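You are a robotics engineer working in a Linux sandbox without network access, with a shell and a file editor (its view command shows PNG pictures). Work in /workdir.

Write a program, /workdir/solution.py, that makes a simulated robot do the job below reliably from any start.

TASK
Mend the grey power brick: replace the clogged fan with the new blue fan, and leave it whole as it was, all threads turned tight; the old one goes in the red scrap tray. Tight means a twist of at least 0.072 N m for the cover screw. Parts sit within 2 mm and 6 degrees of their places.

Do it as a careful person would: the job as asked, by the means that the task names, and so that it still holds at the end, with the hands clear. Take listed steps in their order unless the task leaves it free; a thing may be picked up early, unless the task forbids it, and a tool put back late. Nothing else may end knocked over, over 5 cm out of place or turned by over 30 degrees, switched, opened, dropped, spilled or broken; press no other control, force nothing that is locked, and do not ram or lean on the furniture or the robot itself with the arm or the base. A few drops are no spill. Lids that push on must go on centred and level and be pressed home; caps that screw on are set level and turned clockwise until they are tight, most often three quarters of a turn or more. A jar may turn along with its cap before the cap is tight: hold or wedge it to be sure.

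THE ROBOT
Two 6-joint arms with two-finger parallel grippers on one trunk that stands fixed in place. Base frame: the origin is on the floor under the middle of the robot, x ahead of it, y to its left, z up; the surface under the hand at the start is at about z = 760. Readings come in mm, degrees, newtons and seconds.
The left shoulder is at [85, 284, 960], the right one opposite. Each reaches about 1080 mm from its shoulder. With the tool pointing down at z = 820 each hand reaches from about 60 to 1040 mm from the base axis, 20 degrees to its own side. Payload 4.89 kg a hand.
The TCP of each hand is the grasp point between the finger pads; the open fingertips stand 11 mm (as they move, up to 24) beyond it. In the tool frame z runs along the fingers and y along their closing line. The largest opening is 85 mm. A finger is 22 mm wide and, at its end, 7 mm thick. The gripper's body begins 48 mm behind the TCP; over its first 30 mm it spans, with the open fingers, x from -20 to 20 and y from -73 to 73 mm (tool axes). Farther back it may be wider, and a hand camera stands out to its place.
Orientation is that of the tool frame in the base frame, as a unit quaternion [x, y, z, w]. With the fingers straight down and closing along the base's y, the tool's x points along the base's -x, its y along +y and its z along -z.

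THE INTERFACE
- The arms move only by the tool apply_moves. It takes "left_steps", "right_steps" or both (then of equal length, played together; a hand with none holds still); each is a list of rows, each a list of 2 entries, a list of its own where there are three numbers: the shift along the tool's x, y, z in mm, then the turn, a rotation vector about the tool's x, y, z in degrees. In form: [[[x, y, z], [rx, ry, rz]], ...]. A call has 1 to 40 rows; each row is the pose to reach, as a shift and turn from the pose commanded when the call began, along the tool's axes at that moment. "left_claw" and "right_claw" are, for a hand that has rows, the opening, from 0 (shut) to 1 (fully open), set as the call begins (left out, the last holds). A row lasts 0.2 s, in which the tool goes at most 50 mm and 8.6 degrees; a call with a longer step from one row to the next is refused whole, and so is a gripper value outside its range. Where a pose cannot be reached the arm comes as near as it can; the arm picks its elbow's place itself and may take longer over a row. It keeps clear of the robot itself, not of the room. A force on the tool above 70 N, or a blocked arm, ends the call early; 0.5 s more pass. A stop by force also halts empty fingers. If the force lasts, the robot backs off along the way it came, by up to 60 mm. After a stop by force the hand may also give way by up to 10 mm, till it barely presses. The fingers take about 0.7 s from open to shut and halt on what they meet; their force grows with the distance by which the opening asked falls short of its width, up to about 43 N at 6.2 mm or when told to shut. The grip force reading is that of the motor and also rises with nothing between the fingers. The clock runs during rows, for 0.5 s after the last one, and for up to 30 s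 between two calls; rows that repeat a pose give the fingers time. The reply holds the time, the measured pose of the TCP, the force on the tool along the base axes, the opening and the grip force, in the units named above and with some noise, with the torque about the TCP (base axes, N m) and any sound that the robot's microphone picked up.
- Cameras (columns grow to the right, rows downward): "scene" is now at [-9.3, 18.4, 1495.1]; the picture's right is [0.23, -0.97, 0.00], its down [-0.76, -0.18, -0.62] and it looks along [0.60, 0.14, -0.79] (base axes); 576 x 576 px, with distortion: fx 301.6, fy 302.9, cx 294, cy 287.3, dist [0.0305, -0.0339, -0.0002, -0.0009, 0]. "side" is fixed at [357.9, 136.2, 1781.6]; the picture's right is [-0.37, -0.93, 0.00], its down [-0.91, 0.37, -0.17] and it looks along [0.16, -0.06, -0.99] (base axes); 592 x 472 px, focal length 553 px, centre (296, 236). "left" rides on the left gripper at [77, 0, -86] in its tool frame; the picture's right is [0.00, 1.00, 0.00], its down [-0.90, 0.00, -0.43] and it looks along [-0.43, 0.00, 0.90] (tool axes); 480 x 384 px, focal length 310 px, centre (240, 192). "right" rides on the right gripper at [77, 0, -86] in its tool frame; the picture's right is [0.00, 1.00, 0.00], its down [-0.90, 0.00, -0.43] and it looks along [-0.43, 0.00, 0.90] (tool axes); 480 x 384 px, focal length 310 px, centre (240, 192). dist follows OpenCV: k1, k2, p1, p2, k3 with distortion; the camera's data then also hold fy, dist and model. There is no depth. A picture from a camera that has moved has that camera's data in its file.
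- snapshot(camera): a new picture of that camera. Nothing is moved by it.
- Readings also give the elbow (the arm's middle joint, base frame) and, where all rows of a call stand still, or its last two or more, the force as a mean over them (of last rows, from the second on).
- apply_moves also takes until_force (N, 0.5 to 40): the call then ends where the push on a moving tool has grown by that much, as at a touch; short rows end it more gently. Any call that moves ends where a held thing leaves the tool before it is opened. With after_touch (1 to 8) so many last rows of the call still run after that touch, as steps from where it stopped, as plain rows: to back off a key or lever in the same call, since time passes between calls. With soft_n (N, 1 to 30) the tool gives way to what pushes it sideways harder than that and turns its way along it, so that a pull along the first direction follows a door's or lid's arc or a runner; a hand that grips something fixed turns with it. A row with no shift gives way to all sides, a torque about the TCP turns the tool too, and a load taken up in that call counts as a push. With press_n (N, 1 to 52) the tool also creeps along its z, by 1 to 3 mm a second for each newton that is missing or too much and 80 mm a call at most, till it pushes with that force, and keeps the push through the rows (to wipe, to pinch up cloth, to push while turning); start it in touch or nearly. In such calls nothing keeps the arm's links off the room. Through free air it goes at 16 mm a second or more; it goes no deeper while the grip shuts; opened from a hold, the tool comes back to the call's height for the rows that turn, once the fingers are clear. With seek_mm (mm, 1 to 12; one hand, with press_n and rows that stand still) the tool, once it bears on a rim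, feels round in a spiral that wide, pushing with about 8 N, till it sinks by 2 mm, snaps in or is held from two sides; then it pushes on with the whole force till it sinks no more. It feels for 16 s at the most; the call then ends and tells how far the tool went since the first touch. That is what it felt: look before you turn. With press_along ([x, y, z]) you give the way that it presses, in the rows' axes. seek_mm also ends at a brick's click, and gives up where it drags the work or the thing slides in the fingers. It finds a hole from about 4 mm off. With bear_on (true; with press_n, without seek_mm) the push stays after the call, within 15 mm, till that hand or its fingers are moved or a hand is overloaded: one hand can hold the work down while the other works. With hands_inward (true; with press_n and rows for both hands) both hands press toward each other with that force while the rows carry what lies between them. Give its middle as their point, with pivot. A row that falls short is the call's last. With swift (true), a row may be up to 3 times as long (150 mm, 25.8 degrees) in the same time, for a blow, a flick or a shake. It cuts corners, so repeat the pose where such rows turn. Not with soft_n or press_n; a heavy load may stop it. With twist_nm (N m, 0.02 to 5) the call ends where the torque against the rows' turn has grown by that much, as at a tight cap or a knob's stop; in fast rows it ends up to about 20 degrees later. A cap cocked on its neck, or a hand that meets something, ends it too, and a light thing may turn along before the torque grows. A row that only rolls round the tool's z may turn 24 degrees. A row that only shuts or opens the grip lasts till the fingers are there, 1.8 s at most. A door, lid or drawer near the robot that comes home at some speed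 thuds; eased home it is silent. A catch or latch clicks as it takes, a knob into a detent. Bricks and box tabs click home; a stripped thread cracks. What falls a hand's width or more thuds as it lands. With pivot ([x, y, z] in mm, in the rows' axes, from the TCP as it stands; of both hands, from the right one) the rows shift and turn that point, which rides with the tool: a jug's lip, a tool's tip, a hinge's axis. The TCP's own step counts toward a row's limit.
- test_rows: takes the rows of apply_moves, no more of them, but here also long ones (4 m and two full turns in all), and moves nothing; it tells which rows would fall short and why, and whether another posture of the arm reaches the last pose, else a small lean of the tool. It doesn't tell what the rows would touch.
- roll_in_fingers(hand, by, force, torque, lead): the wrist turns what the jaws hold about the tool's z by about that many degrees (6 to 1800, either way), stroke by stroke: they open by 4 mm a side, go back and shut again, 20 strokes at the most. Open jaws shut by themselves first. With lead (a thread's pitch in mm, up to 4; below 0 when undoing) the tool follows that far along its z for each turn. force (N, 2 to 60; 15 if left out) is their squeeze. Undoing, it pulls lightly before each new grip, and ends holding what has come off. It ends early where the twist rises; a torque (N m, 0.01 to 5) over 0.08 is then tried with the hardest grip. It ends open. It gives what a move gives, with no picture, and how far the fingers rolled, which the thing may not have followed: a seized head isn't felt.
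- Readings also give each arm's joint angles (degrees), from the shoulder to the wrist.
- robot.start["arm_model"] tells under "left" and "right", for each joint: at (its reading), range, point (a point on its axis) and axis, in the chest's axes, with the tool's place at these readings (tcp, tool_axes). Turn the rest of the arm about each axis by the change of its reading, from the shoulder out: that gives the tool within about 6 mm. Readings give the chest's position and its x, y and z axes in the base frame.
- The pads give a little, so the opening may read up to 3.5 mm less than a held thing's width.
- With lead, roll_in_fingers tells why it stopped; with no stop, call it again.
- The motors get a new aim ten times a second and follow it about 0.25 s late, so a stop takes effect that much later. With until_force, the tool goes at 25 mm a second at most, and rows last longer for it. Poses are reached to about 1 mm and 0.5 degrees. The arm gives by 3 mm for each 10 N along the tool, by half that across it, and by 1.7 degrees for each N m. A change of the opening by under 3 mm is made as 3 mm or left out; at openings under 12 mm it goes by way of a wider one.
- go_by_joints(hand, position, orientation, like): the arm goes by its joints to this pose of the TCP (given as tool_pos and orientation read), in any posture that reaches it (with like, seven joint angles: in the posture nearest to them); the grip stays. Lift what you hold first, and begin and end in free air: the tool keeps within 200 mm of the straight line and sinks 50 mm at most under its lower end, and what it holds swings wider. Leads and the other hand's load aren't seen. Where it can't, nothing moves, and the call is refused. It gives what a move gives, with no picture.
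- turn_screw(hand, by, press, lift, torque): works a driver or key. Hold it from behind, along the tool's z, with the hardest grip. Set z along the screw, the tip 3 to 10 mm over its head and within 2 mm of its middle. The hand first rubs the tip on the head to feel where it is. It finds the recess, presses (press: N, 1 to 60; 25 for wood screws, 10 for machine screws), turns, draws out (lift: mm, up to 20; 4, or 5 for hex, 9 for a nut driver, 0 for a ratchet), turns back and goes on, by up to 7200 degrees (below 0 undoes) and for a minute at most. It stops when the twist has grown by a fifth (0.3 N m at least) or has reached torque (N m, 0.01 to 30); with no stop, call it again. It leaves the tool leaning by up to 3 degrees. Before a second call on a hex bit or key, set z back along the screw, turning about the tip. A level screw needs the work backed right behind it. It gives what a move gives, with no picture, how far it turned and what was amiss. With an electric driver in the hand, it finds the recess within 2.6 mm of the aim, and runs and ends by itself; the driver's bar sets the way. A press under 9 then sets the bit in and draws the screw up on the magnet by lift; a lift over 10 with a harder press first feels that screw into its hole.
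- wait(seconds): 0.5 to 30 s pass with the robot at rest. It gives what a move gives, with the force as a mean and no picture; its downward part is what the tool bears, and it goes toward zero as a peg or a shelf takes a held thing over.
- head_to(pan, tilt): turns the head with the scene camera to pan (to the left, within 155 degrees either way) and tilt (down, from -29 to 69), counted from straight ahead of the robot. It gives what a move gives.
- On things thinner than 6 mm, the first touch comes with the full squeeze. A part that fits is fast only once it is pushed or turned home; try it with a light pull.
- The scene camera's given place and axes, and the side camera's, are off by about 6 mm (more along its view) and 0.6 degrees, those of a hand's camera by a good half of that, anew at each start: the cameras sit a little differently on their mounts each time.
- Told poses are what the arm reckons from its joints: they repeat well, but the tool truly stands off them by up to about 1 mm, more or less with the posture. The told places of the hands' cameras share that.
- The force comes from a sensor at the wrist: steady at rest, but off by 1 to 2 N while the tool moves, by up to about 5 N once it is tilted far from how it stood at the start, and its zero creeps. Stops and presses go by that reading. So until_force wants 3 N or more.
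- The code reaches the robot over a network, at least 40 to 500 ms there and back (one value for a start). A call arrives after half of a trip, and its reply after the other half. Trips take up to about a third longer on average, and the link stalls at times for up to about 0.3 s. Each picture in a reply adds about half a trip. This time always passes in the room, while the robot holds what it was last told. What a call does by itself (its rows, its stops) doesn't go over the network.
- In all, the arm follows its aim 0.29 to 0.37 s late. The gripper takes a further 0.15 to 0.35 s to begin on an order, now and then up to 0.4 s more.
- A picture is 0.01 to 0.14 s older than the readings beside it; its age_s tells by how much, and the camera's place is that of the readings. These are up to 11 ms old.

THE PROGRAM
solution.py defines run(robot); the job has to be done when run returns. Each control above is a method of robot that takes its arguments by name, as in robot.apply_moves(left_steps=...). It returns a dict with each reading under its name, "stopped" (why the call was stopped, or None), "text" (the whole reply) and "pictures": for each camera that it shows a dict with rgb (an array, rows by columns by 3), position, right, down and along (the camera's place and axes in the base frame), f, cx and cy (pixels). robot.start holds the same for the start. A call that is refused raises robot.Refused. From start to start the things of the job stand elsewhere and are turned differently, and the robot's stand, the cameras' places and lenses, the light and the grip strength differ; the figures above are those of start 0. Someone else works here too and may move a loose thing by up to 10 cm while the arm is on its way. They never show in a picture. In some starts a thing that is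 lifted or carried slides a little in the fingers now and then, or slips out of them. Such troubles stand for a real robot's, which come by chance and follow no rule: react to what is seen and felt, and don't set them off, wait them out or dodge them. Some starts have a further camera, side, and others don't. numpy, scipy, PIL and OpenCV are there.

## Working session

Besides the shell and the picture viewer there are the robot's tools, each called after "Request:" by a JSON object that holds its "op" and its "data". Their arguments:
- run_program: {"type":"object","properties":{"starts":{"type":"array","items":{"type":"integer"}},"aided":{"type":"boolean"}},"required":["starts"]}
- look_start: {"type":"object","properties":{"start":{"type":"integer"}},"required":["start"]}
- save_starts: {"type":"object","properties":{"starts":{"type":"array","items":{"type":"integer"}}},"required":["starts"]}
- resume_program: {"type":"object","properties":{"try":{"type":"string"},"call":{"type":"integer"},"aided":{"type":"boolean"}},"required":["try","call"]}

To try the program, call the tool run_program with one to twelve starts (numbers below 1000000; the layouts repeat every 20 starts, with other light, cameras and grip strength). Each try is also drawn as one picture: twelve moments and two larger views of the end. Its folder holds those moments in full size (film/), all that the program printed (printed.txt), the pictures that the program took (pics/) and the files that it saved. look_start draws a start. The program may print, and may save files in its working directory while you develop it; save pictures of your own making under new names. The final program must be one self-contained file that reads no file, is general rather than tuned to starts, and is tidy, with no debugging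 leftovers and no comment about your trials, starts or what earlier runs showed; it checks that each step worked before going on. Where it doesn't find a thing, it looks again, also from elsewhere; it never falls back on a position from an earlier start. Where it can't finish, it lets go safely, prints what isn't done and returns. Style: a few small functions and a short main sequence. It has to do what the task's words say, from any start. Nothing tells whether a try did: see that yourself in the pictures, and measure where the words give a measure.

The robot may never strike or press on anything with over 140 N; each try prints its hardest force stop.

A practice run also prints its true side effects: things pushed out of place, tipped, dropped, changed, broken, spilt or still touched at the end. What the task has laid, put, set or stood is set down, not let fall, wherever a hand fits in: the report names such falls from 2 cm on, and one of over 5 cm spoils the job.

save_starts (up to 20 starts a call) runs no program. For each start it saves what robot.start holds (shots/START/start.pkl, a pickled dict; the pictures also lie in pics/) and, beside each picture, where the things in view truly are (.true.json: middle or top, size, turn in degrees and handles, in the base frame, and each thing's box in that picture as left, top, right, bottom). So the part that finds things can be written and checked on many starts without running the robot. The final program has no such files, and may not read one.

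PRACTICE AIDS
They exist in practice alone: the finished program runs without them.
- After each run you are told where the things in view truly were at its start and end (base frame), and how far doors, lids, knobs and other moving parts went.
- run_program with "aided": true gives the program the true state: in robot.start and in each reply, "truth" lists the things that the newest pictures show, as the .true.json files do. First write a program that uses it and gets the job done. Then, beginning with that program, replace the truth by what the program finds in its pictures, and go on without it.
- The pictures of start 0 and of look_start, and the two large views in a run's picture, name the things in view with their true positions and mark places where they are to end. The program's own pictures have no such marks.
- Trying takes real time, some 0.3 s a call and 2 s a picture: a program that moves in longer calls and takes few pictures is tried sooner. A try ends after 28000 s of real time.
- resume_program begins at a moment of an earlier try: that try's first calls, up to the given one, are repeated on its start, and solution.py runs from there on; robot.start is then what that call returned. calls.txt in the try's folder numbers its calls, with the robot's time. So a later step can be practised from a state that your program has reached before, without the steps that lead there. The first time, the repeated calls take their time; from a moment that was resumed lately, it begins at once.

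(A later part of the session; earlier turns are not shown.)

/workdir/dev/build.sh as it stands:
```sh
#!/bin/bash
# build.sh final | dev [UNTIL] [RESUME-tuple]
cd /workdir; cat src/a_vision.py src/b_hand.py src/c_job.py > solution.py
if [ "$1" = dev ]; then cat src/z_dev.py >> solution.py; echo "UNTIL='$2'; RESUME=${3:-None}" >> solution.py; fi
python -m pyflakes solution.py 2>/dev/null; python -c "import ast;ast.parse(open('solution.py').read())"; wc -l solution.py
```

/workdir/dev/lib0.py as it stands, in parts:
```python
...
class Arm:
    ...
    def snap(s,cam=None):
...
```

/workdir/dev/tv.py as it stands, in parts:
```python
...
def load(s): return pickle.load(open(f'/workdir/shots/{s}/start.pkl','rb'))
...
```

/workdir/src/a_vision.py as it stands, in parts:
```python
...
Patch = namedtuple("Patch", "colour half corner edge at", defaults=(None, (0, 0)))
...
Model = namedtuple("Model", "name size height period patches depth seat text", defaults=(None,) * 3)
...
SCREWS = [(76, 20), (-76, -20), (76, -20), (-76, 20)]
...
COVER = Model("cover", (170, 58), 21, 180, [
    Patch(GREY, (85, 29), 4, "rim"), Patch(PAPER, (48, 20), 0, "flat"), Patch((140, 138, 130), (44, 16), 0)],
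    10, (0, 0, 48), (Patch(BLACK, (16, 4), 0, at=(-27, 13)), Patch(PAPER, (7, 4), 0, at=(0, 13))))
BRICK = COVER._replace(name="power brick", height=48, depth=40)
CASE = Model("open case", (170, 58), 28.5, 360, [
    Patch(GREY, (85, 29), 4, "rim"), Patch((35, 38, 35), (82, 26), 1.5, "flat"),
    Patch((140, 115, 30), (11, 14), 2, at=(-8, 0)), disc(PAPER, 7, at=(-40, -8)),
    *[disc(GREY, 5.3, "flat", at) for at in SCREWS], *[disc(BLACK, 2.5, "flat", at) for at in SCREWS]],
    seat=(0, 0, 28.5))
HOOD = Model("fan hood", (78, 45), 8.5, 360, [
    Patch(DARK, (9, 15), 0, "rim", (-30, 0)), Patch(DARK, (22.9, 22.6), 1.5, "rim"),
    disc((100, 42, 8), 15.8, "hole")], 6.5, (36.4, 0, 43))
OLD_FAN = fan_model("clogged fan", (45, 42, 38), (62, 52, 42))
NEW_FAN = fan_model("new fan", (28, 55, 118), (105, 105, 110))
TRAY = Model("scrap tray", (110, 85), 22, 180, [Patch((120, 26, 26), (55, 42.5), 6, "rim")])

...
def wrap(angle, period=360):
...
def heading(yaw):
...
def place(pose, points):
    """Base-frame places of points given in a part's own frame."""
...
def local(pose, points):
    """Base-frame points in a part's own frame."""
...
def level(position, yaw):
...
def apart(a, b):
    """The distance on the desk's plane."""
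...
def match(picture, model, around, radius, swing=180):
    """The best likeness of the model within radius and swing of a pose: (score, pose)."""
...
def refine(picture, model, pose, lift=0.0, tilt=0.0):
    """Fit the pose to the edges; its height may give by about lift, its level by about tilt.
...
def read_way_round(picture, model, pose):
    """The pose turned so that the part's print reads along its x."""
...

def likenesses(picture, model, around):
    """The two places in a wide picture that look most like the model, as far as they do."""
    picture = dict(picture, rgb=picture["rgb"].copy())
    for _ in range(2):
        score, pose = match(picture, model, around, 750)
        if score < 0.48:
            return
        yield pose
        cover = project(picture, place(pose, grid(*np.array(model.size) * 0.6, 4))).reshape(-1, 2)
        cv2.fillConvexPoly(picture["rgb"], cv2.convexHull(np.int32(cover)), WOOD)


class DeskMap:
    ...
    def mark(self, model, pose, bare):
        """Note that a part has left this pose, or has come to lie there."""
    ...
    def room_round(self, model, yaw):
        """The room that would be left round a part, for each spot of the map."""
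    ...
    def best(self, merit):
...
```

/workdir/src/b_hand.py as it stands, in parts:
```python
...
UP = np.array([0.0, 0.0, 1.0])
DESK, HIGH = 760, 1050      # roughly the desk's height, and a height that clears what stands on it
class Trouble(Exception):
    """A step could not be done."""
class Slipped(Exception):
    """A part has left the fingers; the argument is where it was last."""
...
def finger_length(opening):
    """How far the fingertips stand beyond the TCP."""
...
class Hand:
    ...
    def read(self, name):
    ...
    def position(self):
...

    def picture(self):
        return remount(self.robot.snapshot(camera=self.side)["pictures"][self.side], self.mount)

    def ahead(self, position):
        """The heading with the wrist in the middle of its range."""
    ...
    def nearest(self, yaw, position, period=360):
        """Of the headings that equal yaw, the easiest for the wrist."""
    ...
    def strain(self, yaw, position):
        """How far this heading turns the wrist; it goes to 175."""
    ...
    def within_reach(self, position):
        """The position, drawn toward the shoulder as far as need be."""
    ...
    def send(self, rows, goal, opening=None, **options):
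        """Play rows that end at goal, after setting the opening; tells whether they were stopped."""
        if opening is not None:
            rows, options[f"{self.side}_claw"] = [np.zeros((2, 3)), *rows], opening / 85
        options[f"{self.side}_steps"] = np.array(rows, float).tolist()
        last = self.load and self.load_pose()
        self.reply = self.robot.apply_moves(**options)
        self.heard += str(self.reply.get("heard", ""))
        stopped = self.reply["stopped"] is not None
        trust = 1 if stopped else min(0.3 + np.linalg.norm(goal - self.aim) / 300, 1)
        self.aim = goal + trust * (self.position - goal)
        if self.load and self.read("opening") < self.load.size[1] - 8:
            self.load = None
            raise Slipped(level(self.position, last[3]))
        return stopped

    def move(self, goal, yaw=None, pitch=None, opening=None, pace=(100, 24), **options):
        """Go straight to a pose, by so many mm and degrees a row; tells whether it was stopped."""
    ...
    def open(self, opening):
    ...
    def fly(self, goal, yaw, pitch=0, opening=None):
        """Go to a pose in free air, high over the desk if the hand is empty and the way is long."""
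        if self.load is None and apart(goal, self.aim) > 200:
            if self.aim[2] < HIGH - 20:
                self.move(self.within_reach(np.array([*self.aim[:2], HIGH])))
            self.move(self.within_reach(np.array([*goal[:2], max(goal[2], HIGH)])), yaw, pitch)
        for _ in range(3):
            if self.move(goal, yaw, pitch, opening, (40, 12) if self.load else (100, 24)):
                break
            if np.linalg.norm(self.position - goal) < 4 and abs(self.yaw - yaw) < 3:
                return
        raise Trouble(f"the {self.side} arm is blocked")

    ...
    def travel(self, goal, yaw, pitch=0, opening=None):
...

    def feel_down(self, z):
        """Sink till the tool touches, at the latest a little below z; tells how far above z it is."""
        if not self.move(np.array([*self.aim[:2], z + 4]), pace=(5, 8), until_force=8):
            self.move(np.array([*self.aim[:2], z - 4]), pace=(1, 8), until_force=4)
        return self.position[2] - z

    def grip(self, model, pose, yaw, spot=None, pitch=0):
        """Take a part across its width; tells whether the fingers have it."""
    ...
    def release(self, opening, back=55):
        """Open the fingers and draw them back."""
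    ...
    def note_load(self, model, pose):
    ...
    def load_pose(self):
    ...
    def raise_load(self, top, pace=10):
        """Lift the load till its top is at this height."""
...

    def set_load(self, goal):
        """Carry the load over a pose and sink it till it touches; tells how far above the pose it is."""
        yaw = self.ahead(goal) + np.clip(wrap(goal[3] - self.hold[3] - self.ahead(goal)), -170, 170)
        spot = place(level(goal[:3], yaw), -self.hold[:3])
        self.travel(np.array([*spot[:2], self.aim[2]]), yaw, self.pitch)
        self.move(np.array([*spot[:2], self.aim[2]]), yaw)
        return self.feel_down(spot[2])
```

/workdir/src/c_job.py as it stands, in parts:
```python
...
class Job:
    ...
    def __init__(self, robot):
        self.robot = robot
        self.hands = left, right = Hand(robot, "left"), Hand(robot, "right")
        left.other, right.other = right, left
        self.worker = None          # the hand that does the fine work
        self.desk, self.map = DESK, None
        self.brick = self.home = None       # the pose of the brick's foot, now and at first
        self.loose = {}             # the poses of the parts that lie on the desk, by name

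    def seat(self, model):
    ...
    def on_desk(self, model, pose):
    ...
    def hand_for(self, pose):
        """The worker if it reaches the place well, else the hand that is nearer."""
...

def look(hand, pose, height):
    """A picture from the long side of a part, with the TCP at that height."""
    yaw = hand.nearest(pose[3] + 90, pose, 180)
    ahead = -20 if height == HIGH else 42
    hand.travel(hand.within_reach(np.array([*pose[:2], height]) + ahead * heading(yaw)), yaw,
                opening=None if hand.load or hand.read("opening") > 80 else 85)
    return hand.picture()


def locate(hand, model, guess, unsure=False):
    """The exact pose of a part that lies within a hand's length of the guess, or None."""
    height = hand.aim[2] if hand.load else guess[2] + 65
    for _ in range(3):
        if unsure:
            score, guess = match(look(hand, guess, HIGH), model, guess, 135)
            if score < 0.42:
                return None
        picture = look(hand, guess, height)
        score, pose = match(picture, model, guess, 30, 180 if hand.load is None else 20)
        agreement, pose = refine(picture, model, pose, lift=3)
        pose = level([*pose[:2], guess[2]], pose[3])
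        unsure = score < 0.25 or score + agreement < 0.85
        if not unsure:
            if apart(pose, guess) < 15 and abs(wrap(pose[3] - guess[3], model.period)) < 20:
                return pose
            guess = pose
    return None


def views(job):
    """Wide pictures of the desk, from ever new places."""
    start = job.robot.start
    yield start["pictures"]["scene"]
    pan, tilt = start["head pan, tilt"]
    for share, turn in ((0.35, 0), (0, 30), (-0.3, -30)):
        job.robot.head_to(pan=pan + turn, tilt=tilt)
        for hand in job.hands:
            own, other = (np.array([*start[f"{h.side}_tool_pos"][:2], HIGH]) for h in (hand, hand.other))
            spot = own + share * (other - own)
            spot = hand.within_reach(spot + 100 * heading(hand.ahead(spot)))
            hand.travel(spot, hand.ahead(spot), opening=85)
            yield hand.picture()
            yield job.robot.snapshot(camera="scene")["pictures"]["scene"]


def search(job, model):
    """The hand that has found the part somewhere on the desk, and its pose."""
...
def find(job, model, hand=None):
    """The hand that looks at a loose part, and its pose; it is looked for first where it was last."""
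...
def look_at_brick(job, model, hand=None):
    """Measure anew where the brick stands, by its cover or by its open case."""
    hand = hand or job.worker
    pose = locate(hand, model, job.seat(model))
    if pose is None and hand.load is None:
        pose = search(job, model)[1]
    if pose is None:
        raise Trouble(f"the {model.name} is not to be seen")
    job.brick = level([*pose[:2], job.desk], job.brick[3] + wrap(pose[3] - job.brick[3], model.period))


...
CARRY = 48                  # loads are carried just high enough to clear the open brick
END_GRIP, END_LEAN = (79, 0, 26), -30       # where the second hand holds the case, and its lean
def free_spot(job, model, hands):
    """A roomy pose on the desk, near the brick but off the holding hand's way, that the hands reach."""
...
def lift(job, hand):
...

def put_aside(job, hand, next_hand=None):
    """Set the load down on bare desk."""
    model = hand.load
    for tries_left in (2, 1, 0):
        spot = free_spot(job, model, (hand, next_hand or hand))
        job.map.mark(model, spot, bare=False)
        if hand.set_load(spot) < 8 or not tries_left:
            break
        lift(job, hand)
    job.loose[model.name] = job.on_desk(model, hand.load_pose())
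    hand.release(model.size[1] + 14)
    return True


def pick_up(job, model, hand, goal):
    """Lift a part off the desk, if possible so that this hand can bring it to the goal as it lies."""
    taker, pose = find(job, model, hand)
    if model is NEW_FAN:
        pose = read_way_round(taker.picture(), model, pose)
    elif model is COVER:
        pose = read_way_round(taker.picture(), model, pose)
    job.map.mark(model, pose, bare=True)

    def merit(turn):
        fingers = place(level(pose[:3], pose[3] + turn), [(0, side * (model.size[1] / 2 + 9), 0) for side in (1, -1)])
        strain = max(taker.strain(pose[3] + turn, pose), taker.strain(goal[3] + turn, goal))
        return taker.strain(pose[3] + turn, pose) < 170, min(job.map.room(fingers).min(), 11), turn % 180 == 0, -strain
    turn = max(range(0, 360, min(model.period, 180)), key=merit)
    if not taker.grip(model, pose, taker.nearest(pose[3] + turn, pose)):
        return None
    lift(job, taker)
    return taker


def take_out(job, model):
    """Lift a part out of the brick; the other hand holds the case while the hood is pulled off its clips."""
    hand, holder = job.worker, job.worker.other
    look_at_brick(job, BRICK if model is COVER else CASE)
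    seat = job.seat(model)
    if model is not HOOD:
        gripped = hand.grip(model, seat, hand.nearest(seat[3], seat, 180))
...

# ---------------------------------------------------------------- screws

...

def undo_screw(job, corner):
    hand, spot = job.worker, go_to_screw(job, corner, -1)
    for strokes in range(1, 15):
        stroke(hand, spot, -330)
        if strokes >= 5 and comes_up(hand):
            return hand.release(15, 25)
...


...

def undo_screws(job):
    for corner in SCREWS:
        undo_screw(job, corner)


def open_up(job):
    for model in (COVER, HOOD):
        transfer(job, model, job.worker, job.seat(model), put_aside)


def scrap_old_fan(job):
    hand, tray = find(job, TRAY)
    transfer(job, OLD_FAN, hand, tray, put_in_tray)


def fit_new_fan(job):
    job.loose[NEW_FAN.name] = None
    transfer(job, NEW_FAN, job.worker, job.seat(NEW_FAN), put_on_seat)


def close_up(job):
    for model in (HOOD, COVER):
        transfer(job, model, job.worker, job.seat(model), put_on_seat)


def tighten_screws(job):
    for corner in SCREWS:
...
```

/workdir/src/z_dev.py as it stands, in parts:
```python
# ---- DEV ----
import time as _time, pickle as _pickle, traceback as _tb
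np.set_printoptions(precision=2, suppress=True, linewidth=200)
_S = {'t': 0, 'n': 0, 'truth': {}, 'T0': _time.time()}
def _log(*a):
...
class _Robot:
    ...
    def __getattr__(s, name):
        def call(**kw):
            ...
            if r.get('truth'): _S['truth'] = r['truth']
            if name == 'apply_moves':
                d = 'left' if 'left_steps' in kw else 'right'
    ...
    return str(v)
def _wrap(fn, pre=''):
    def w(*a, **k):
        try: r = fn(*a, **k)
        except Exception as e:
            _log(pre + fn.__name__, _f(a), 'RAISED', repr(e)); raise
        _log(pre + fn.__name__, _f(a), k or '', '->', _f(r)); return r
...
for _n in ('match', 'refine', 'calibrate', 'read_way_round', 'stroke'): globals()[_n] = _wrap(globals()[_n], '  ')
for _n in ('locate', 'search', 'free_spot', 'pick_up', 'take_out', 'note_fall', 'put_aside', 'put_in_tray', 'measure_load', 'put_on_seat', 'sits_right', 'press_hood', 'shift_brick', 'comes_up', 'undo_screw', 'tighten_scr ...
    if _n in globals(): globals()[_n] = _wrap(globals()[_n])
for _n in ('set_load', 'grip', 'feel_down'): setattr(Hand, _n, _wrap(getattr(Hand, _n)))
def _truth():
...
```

```bash
cd /workdir; python - <<'E'
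import re
def sub(s,a,b):
    assert s.count(a)==1,(s.count(a),a)
    return s.replace(a,b)
s=open('src/a_vision.py').read()
s=sub(s,'CASE = Model("open case", (170, 58), 28.5, 360','CASE = Model("open case", (170, 58), 29.7, 360')
s=sub(s,'seat=(0, 0, 28.5))','seat=(0, 0, 29.7))')
s=sub(s,'6.5, (36.4, 0, 43))','6.5, (36.3, 0, 44.6))')
s=sub(s,'[Patch((120, 26, 26), (55, 42.5), 6, "rim")]','[Patch((120, 26, 26), (55, 42.5), 6)]')
s=sub(s,'''def likenesses(''','''def match_askew(picture, model, guess):
    """The best fit of a part that may lie tilted and higher than the guess: (agreement, pose)."""
    fits = []
    for rise in range(0, 50, 12):
        pose = match(picture, model, level(guess[:3] + [0, 0, rise], guess[3]), 80, 50)[1]
        fits += [refine(picture, model, pose + [0, 0, 0, 0, *tilts], lift=10, tilt=10)
                 for tilts in ((0, 0), (18, 0), (-18, 0), (0, 22), (0, -22))]
    fits.sort(key=lambda fit: -fit[0])
    return max((refine(picture, model, pose, lift=10, tilt=10) for _, pose in fits[:6]), key=lambda fit: fit[0])


def likenesses(''')
open('src/a_vision.py','w').write(s)

s=open('src/b_hand.py').read()
s=sub(s,'''    def picture(self):
''','''    def picture(self):
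        if self.load:
            self.reply = self.robot.wait(seconds=0.5)
''')
s=sub(s,'''        trust = 1 if stopped else min(0.3 + np.linalg.norm(goal - self.aim) / 300, 1)
''','''        adrift = stopped or "press_n" in options or np.linalg.norm(self.position - goal) > 3
        trust = 1 if adrift else min(0.3 + np.linalg.norm(goal - self.aim) / 300, 1)
''')
s=sub(s,'''        if self.load and self.read("opening") < self.load.size[1] - 8:
            self.load = None
            raise Slipped(level(self.position, last[3]))
''','''        if self.load and (self.read("opening") < self.load.size[1] - 8 or "left the tool" in self.reply["text"]):
            now, self.load = self.load_pose(), None
            raise Slipped(now + (last - now) * min(25 / (apart(last, now) + 1), 0.5))
''')
s=sub(s,'(40, 12) if self.load','(30, 12) if self.load')
s=sub(s,'''    def feel_down(self, z):
        """Sink till the tool touches, at the latest a little below z; tells how far above z it is."""
        if not self.move(np.array([*self.aim[:2], z + 4]), pace=(5, 8), until_force=8):
            self.move(np.array([*self.aim[:2], z - 4]), pace=(1, 8), until_force=4)
        return self.position[2] - z
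''','''    def feel_down(self, z, beyond=4):
        """Sink till the tool bears on something, but only so far beyond z; tells how far above z it is."""
        free, (x, y, _) = self.force, self.aim
        touched = self.aim[2] > z + 7 and self.move(np.array([x, y, z + 6]), pace=(5, 8), until_force=8)
        for _ in range(3):
            if touched and self.force > free - 1:
                break
            touched = self.move(np.array([x, y, z - beyond]), pace=(1, 8), until_force=4)
            if not touched:
                break
        return self.position[2] - z

    def wiggle(self, along, across):
        """Run one small loop under a light push, so that the load finds its way into a seat."""
        rows = [[(along * np.sin(a + 1.6), across * np.sin(a), 0), (0, 0, across * np.sin(2 * a))]
                for a in np.linspace(0, 2 * np.pi, 14)]
        self.send(rows + [np.zeros((2, 3))] * 2, self.aim, press_n=3.5)
''')
a=s.index('    def set_load(')
s=s[:a]+'''    def carry(self, goal):
        """Bring the load over a pose; gives the height of the TCP that would set it there."""
        yaw = self.ahead(goal) + np.clip(wrap(goal[3] - self.hold[3] - self.ahead(goal)), -170, 170)
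        x, y, z = place(level(goal[:3], yaw), -self.hold[:3])
        self.travel(np.array([x, y, self.aim[2]]), yaw, self.pitch)
        return z
'''
open('src/b_hand.py','w').write(s)

s=open('src/c_job.py').read()
s=sub(s,'''        self.loose = {}             # the poses of the parts that lie on the desk, by name
''','''        self.loose = {NEW_FAN.name: None, TRAY.name: None}      # poses of what lies on the desk
        self.fallen = {}            # where parts were last known that may lie anyhow
''')
a=s.index('def look(hand'); b=s.index('def views(')
s=s[:a]+'''def look(hand, pose, height):
    """A picture from the long side of a part, with the TCP at that height."""
    yaw = hand.nearest(pose[3] + 90, pose, 180)
    ahead = 42 - 0.3 * (height - pose[2] - 65)
    hand.travel(hand.within_reach(np.array([*pose[:2], height]) + ahead * heading(yaw)), yaw,
                opening=85 if hand.read("opening") < 80 else None)
    return hand.picture()


def locate(hand, model, guess, unsure=False):
    """The exact pose of a part that lies level within a hand's length of the guess, or None."""
    for _ in range(3):
        if unsure or model is TRAY:
            score, guess = match(look(hand, guess, HIGH), model, guess, 135)
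            if score < 0.42 or model is TRAY:
                return guess if score > 0.42 else None
        picture = look(hand, guess, guess[2] + 65)
        score, pose = match(picture, model, guess, 30)
        agreement, pose = refine(picture, model, pose, lift=3)
        unsure = min(score, agreement) < 0.3 or score + agreement < 0.9 or abs(pose[2] - guess[2]) > 9
        if not unsure:
            near = apart(pose, guess) < 15 and abs(wrap(pose[3] - guess[3], model.period)) < 20
            guess = level([*pose[:2], guess[2]], pose[3])
            if near:
                return guess
    return None


'''+s[b:]
s=sub(s,'''    hand = hand or job.worker
    pose = locate(hand, model, job.seat(model))
    if pose is None and hand.load is None:
        pose = search(job, model)[1]
    if pose is None:
        raise Trouble(f"the {model.name} is not to be seen")
    job.brick = level([*pose[:2], job.desk], job.brick[3] + wrap(pose[3] - job.brick[3], model.period))
''','''    pose = locate(hand or job.worker, model, job.seat(model))
    if pose is None:
        pose = search(job, model)[1]
    if apart(pose, job.brick) > 10:
        job.map.mark(BRICK, job.brick, bare=True)
    job.brick = level([*pose[:2], job.desk], job.brick[3] + wrap(pose[3] - job.brick[3], model.period))
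    job.map.mark(BRICK, job.brick, bare=False)
''')
a=s.index('def put_aside('); b=s.index('# ---------------------------------------------------------------- screws')
s=s[:a]+'''def put_aside(job, hand, next_hand=None):
    """Set the load down on bare desk."""
    model = hand.load
    for tries_left in (2, 1, 0):
        spot = free_spot(job, model, (hand, next_hand or hand))
        job.map.mark(model, spot, bare=False)
        if hand.feel_down(hand.carry(spot), beyond=15) < 12 or not tries_left:
            break
        lift(job, hand)
    job.loose[model.name] = job.on_desk(model, hand.load_pose())
    hand.release(model.size[1] + 14)
    return True


def drag_clear(job, hand, model, pose):
    """Slide a part by its top to where the fingers get round it."""
    room = job.map.room_round(model, pose[3])
    shift = (job.map.best(6 * np.minimum(room, 24) - apart(job.map.points, pose)) - pose[:3]) * [1, 1, 0]
    hand.travel(pose[:3] + 65 * UP, hand.nearest(pose[3] + 90, pose, 180), opening=24)
    if hand.feel_down(pose[2] + finger_length(24)) > -3:
        hand.move(hand.aim + shift, pace=(4, 8), press_n=6)
    hand.release(24, 60)
    job.loose[model.name] = job.on_desk(model, level(pose[:3] + shift, pose[3]))


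def pick_up(job, model, hand, goal):
    """Lift a part off the desk, if possible so that this hand can bring it to the goal as it lies."""
    taker, pose = find(job, model, hand)
    if model in (NEW_FAN, COVER):
        pose = read_way_round(taker.picture(), model, pose)
    job.map.mark(model, pose, bare=True)
    job.map.mark(BRICK, job.brick, bare=False)

    def merit(turn):
        fingers = place(level(pose[:3], pose[3] + turn), [(0, side * (model.size[1] / 2 + 9), 0) for side in (1, -1)])
        strains = [taker.strain(end[3] + turn, end) for end in (pose, goal)]
        return strains[0] < 170, min(job.map.room(fingers).min(), 11), turn % 180 == 0, -max(strains)
    turn = max(range(0, 360, min(model.period, 180)), key=merit)
    if merit(turn)[1] < 6:
        return drag_clear(job, taker, model, pose)
    if not taker.grip(model, pose, taker.nearest(pose[3] + turn, pose)):
        job.fallen[model.name] = job.loose.pop(model.name)
        return None
    del job.loose[model.name]
    lift(job, taker)
    return taker


def take_out(job, model):
    """Lift a part out of the brick; the other hand holds the case while the hood is pulled off its clips."""
    hand, holder = job.worker, job.worker.other
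    look_at_brick(job, BRICK if model is COVER else CASE)
    seat, end = job.seat(model), place(job.brick, END_GRIP)
    if model is HOOD:
        gripped = (holder.grip(CASE, job.seat(CASE), holder.nearest(seat[3] + 180, end), end, END_LEAN)
                   and hand.grip(model, seat, hand.nearest(seat[3], seat), place(job.brick, (26, 0, 60)), -15))
    else:
        gripped = hand.grip(model, seat, hand.nearest(seat[3], seat, 180))
    try:
        if not gripped:
            job.fallen[model.name] = seat
            return None
        empty = hand.force
        hand.raise_load(job.desk + CARRY + model.height + 9 * (model is HOOD), pace=2)
        if empty - hand.force < 3.5:
            return hand
        hand.feel_down(seat[2] - hand.hold[2])
        hand.release(model.size[1] + 14)
    finally:
        if holder.load:
            holder.release(72, 120)
    if model is COVER:
        undo_screws(job, least=1)
    return None


def rescue(job, model):
    """See how a fallen part lies, and lift it unless it lies flat on the desk or in its seat."""
    last = job.fallen.pop(model.name)
    hand = job.hand_for(last)
    agreement, pose = match_askew(look(hand, last, job.desk + 150), model, job.on_desk(model, last))
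    if agreement < 0.4:
        if apart(last, job.seat(model)) > 40:
            job.loose[model.name] = job.on_desk(model, last)
        return None
    if pose[2] < job.desk + model.height + 3 and abs(pose[4:]).max() < 5:
        job.loose[model.name] = job.on_desk(model, pose)
        return None
    if apart(pose, job.seat(model)) < 3:
        return None
    if hand.grip(model, pose, hand.nearest(pose[3], pose, min(model.period, 180))):
        hand.raise_load(max(job.desk + CARRY + model.height, pose[2] + 25))
        return hand
    drag_clear(job, hand, model, pose)
    job.fallen[model.name] = job.loose.pop(model.name)
    return None


def put_in_tray(job, hand):
    """Set the load on the tray's floor and see that it lies there."""
    model, tray = hand.load, job.loose[TRAY.name]
    yaw = hand.nearest(tray[3] + 90, tray, 180) + hand.hold[3]
    if not -2.5 < hand.feel_down(hand.carry(level([*tray[:2], job.desk + 4 + model.height], yaw))) < 10:
        lift(job, hand)
        return False
    job.fallen[model.name] = pose = hand.load_pose()
    hand.release(model.size[1] + 14)
    return (abs(local(find(job, TRAY, hand)[1], pose[:3])[:2]) < (34, 22)).all()


def measure_load(hand, picture):
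    """See how the load sits in the fingers; tells whether it still sits level and at its depth."""
    model, expected = hand.load, hand.load_pose()
    agreement, pose = max((refine(picture, model, first, lift=3, tilt=3)
                           for first in (expected, match(picture, model, expected, 10, 8)[1])), key=lambda fit: fit[0])
    if agreement > 0.45:
        hand.note_load(model, pose)
    return agreement > 0.45 and abs(pose[4:]).max() < 2.5 and abs(pose[2] - expected[2]) < 2


def put_on_seat(job, hand):
    """Set the load on its seat in the brick; it must sink all the way."""
    model, seat = hand.load, job.seat(hand.load)
    awkward = abs(wrap(hand.hold[3], 180)) > 20 or hand.strain(seat[3] - hand.hold[3], seat) > 168
    if awkward or not measure_load(hand, hand.picture()):
        return False
    hand.carry(seat)
    picture = hand.picture()
    if model is not COVER and refine(picture, CASE, job.seat(CASE), lift=3)[0] < 0.25:
        return False
    if not measure_load(hand, picture) and model is not HOOD:
        return False
    z = hand.carry(seat)
    gap = hand.feel_down(z)
    for size in (0.7, 1.2, 1.7, 1.0):
        if 1.5 < gap < 9:
            hand.wiggle(size * (0.25 if model is HOOD else 1), size)
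            gap = hand.position[2] - z
    if abs(gap) > 2.5:
        lift(job, hand)
        return False
    job.fallen[model.name] = seat
    hand.release(model.size[1] + 14)
    return press_hood(job) if model is HOOD else sits_right(job, model)


def sits_right(job, model):
    seat = job.seat(model)
    agreement, pose = refine(look(job.worker, seat, seat[2] + 65), model, seat, lift=3)
    if model is not COVER:
        look_at_brick(job, CASE)
    off = local(job.seat(model), pose[:3])
    return agreement > 0.4 and np.hypot(*off[:2]) < 2 + (model is COVER) and off[2] < 3


def press_hood(job):
    """Press the hood with the fingertips till its clips snap."""
    hand, seat = job.worker, job.seat(HOOD)
    hand.move(seat[:3] + 36 * UP, opening=24)
    hand.feel_down(seat[2] + finger_length(24))
    for force in (22, 32, 42, 52):
        if "snap" not in hand.heard:
            hand.send([np.zeros((2, 3))] * 8, hand.aim, press_n=force)
    hand.release(24, 60)
    return "snap" in hand.heard


def transfer(job, model, target=None):
    """Bring a part from wherever it is to the case, the tray or else bare desk.

    It goes by way of the desk where one grip does not do, and is fetched again if it slips.
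    """
    for _ in range(12):
        hand, goal, fallen = job.worker, job.seat(model), model.name in job.fallen
        try:
            if fallen:
                taker = rescue(job, model)
            else:
                loose = model.name in job.loose
                if target is TRAY:
                    hand, goal = find(job, TRAY)
                elif target is CASE and loose:
                    look_at_brick(job, CASE)
                taker = pick_up(job, model, hand, goal) if loose else take_out(job, model)
                hand.heard = ""
                if taker is hand and (put_in_tray(job, hand) if target is TRAY else put_aside(job, hand)
                                      if target is None else loose and put_on_seat(job, hand)):
                    job.fallen.pop(model.name, None)
                    return
            if taker and taker.load:
                put_aside(job, taker, hand)
        except Slipped as slip:
            job.fallen[model.name] = slip.args[0]
    raise Trouble(f"the {model.name} could not be put in place")


def shift_brick(job, goal):
    """Move the whole brick, just off the desk."""
    for _ in range(5):
        hand = job.hand_for(job.brick)
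        look_at_brick(job, BRICK, hand)
        if apart(job.brick, goal) < 7 and abs(wrap(job.brick[3] - goal[3])) < 4:
            return
        top = job.seat(BRICK)
        with suppress(Slipped):
            if hand.grip(BRICK, top, hand.nearest(top[3], top, 180)):
                job.map.mark(BRICK, job.brick, bare=True)
                hand.raise_load(top[2] + 7)
                hand.feel_down(hand.carry(job.on_desk(BRICK, goal)))
                job.brick = level([*hand.load_pose()[:2], job.desk], goal[3])
        hand.release(76, 65)
    raise Trouble("the brick could not be moved")


'''+s[b:]
s=sub(s,'''def undo_screw(job, corner):''','''def undo_screw(job, corner, least):''')
s=sub(s,'if strokes >= 5 and','if strokes >= least and')
s=sub(s,'''def undo_screws(job):
    for corner in SCREWS:
        undo_screw(job, corner)''','''def undo_screws(job, least=5):
    for corner in SCREWS:
        undo_screw(job, corner, least)''')
a=s.index('def open_up('); b=s.index('def tighten_screws')
s=s[:a]+'''def open_up(job):
    transfer(job, COVER)
    transfer(job, HOOD)


def scrap_old_fan(job):
    transfer(job, OLD_FAN, TRAY)


def fit_new_fan(job):
    transfer(job, NEW_FAN, CASE)


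def close_up(job):
    transfer(job, HOOD, CASE)
    transfer(job, COVER, CASE)


'''+s[b:]
open('src/c_job.py','w').write(s)
s=open('src/z_dev.py').read()
s=s.replace("'note_fall'","'rescue', 'drag_clear', 'match_askew'").replace("('set_load', 'grip', 'feel_down')","('carry', 'grip', 'feel_down', 'wiggle')")
s=s.replace("            if name == 'apply_moves':","            if name == 'snapshot': _log('    pic', kw['camera'], sorted(_os.listdir('pics'))[-1] if _os.path.isdir('pics') else '')\n            if name == 'apply_moves':").replace("import time as _time,","import os as _os, time as _time,")
s=s.replace("def _wrap(fn, pre=''):\n    def w(*a, **k):\n        try: r = fn(*a, **k)","def _wrap(fn, pre=''):\n    def w(*a, **k):\n        if _S.get('quiet'): return fn(*a, **k)\n        _S['quiet'] = fn.__name__ == 'match_askew'\n        try: r = fn(*a, **k); _S['quiet'] = False")
open('src/z_dev.py','w').write(s)
E
dev/build.sh dev; grep -h "#298\|#297" runs/029_start19/calls.txt; sed -n '295,300p' runs/029_start19/calls.txt; grep -h "stroke\|#4[5-9] \|#5[0-8] " runs/029_start19/log.txt | head -0; awk '/===== undo_screws/{f=1} f' runs/029_start19/log.txt | grep mv | sed -n '2,26p' | cut -c1-130
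```

```text
1130 solution.py
295 569.6 s apply_moves
296 571.2 s apply_moves
297 574.5 s apply_moves
298 575.9 s apply_moves
299 577.3 s apply_moves
300 579.3 s apply_moves
 118.7 #87       mv l 8 {'swift': 1, 'left_claw': 0.176} [380.3, 554.9, 846.7] j7 -165.0 F [-0.3, 0.3, 0.4] Tz 0.01 op 14.7 gf 0.1
 121.2 #88       mv l 8 {'until_force': 5} [379.8, 554.9, 832.9] j7 -165.0 F [-0.4, -0.3, 0.7] Tz 0.01 op 14.7 gf 0.0  
 122.4 #89       mv l 2 {'left_claw': 0.176} [379.3, 554.3, 832.7] j7 -165.0 F [-0.4, 0.0, 0.3] Tz 0.0 op 14.7 gf 0.1  
 126.6 #90       mv l 15 {'left_claw': 0.0} [379.8, 553.9, 833.4] j7 164.6 F [0.2, -1.0, 0.4] Tz -0.01 op 8.8 gf 30.0  
 131.1 #91       mv l 16 {'swift': 1, 'left_claw': 0.176} [380.1, 554.2, 832.3] j7 -164.8 F [-0.1, -0.3, 0.1] Tz 0.0 op 14.4 gf 0.
 135.3 #92       mv l 15 {'left_claw': 0.0} [380.0, 554.2, 833.2] j7 164.9 F [0.3, 0.1, 0.3] Tz -0.01 op 8.8 gf 30.3  
 139.8 #93       mv l 16 {'swift': 1, 'left_claw': 0.176} [379.9, 554.0, 832.6] j7 -164.5 F [0.1, 0.4, 0.4] Tz 0.01 op 14.7 gf 0.0
 144.0 #94       mv l 15 {'left_claw': 0.0} [380.2, 554.2, 833.4] j7 165.2 F [-0.2, -0.2, 0.2] Tz 0.0 op 8.8 gf 30.2  
 148.5 #95       mv l 16 {'swift': 1, 'left_claw': 0.176} [379.9, 554.4, 832.4] j7 -165.0 F [0.3, 0.0, 0.2] Tz 0.0 op 14.7 gf 0.1 
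 152.7 #96       mv l 15 {'left_claw': 0.0} [379.9, 554.9, 833.2] j7 164.9 F [-0.3, 0.6, 0.1] Tz 0.0 op 8.8 gf 29.8  
 157.2 #97       mv l 16 {'swift': 1, 'left_claw': 0.176} [379.9, 554.7, 832.5] j7 -165.0 F [0.4, 0.4, 0.3] Tz 0.01 op 14.7 gf 0.0
 161.4 #98       mv l 15 {'left_claw': 0.0} [379.9, 555.0, 832.9] j7 164.8 F [-0.5, -0.4, 0.2] Tz 0.01 op 8.8 gf 30.0  
 162.5 #99       mv l 1  [380.0, 554.5, 834.8] j7 165.2 F [-0.2, 0.0, 0.0] Tz 0.0 op 8.8 gf 30.0  
 163.5 #100      mv l 1  [380.3, 554.9, 832.9] j7 164.8 F [0.3, -0.1, 0.2] Tz 0.01 op 8.8 gf 29.8  
 164.9 #101      mv l 1 {'left_claw': 0.176} [380.3, 554.9, 832.8] j7 164.8 F [0.3, -0.1, 0.3] Tz 0.01 op 14.7 gf 0.2  
 166.2 #102      mv l 2 {'left_claw': 0.176} [379.7, 554.2, 857.9] j7 164.8 F [0.1, -0.1, -0.2] Tz -0.01 op 14.7 gf 0.0  
 170.0 #103      mv l 11 {'swift': 1, 'left_claw': 1.0} [388.5, 632.0, 873.0] j7 -43.4 F [0.4, -0.5, 0.3] Tz 0.0 op 84.8 gf 0.0  
 173.5 #105      mv l 7 {'swift': 1, 'left_claw': 0.176} [315.1, 698.0, 846.6] j7 -164.8 F [-0.2, -0.2, 0.1] Tz 0.0 op 15.2 gf 0.1
 176.0 #106      mv l 8 {'until_force': 5} [314.9, 697.6, 833.5] j7 -164.8 F [-0.4, -0.1, 0.2] Tz 0.0 op 15.2 gf 0.0  
 177.2 #107      mv l 2 {'left_claw': 0.176} [315.6, 696.9, 832.9] j7 -165.5 F [0.1, 0.3, 0.5] Tz 0.01 op 15.2 gf 0.2  
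 181.5 #108      mv l 15 {'left_claw': 0.0} [315.3, 696.3, 833.7] j7 164.8 F [0.4, -0.3, 0.5] Tz -0.01 op 8.8 gf 29.6  
 185.9 #109      mv l 16 {'swift': 1, 'left_claw': 0.176} [315.3, 696.6, 832.9] j7 -164.8 F [0.3, -0.4, 0.1] Tz 0.0 op 14.4 gf 0.1
 190.2 #110      mv l 15 {'left_claw': 0.0} [315.2, 697.9, 833.7] j7 164.8 F [-0.5, 0.2, -0.2] Tz -0.01 op 8.8 gf 30.3  
 194.6 #111      mv l 16 {'swift': 1, 'left_claw': 0.176} [314.9, 697.4, 832.6] j7 -164.6 F [0.0, 0.0, 0.4] Tz 0.01 op 14.4 gf 0.0
 198.8 #112      mv l 15 {'left_claw': 0.0} [315.0, 697.4, 833.3] j7 165.3 F [0.8, -1.4, 0.4] Tz 0.01 op 8.8 gf 29.7  
```

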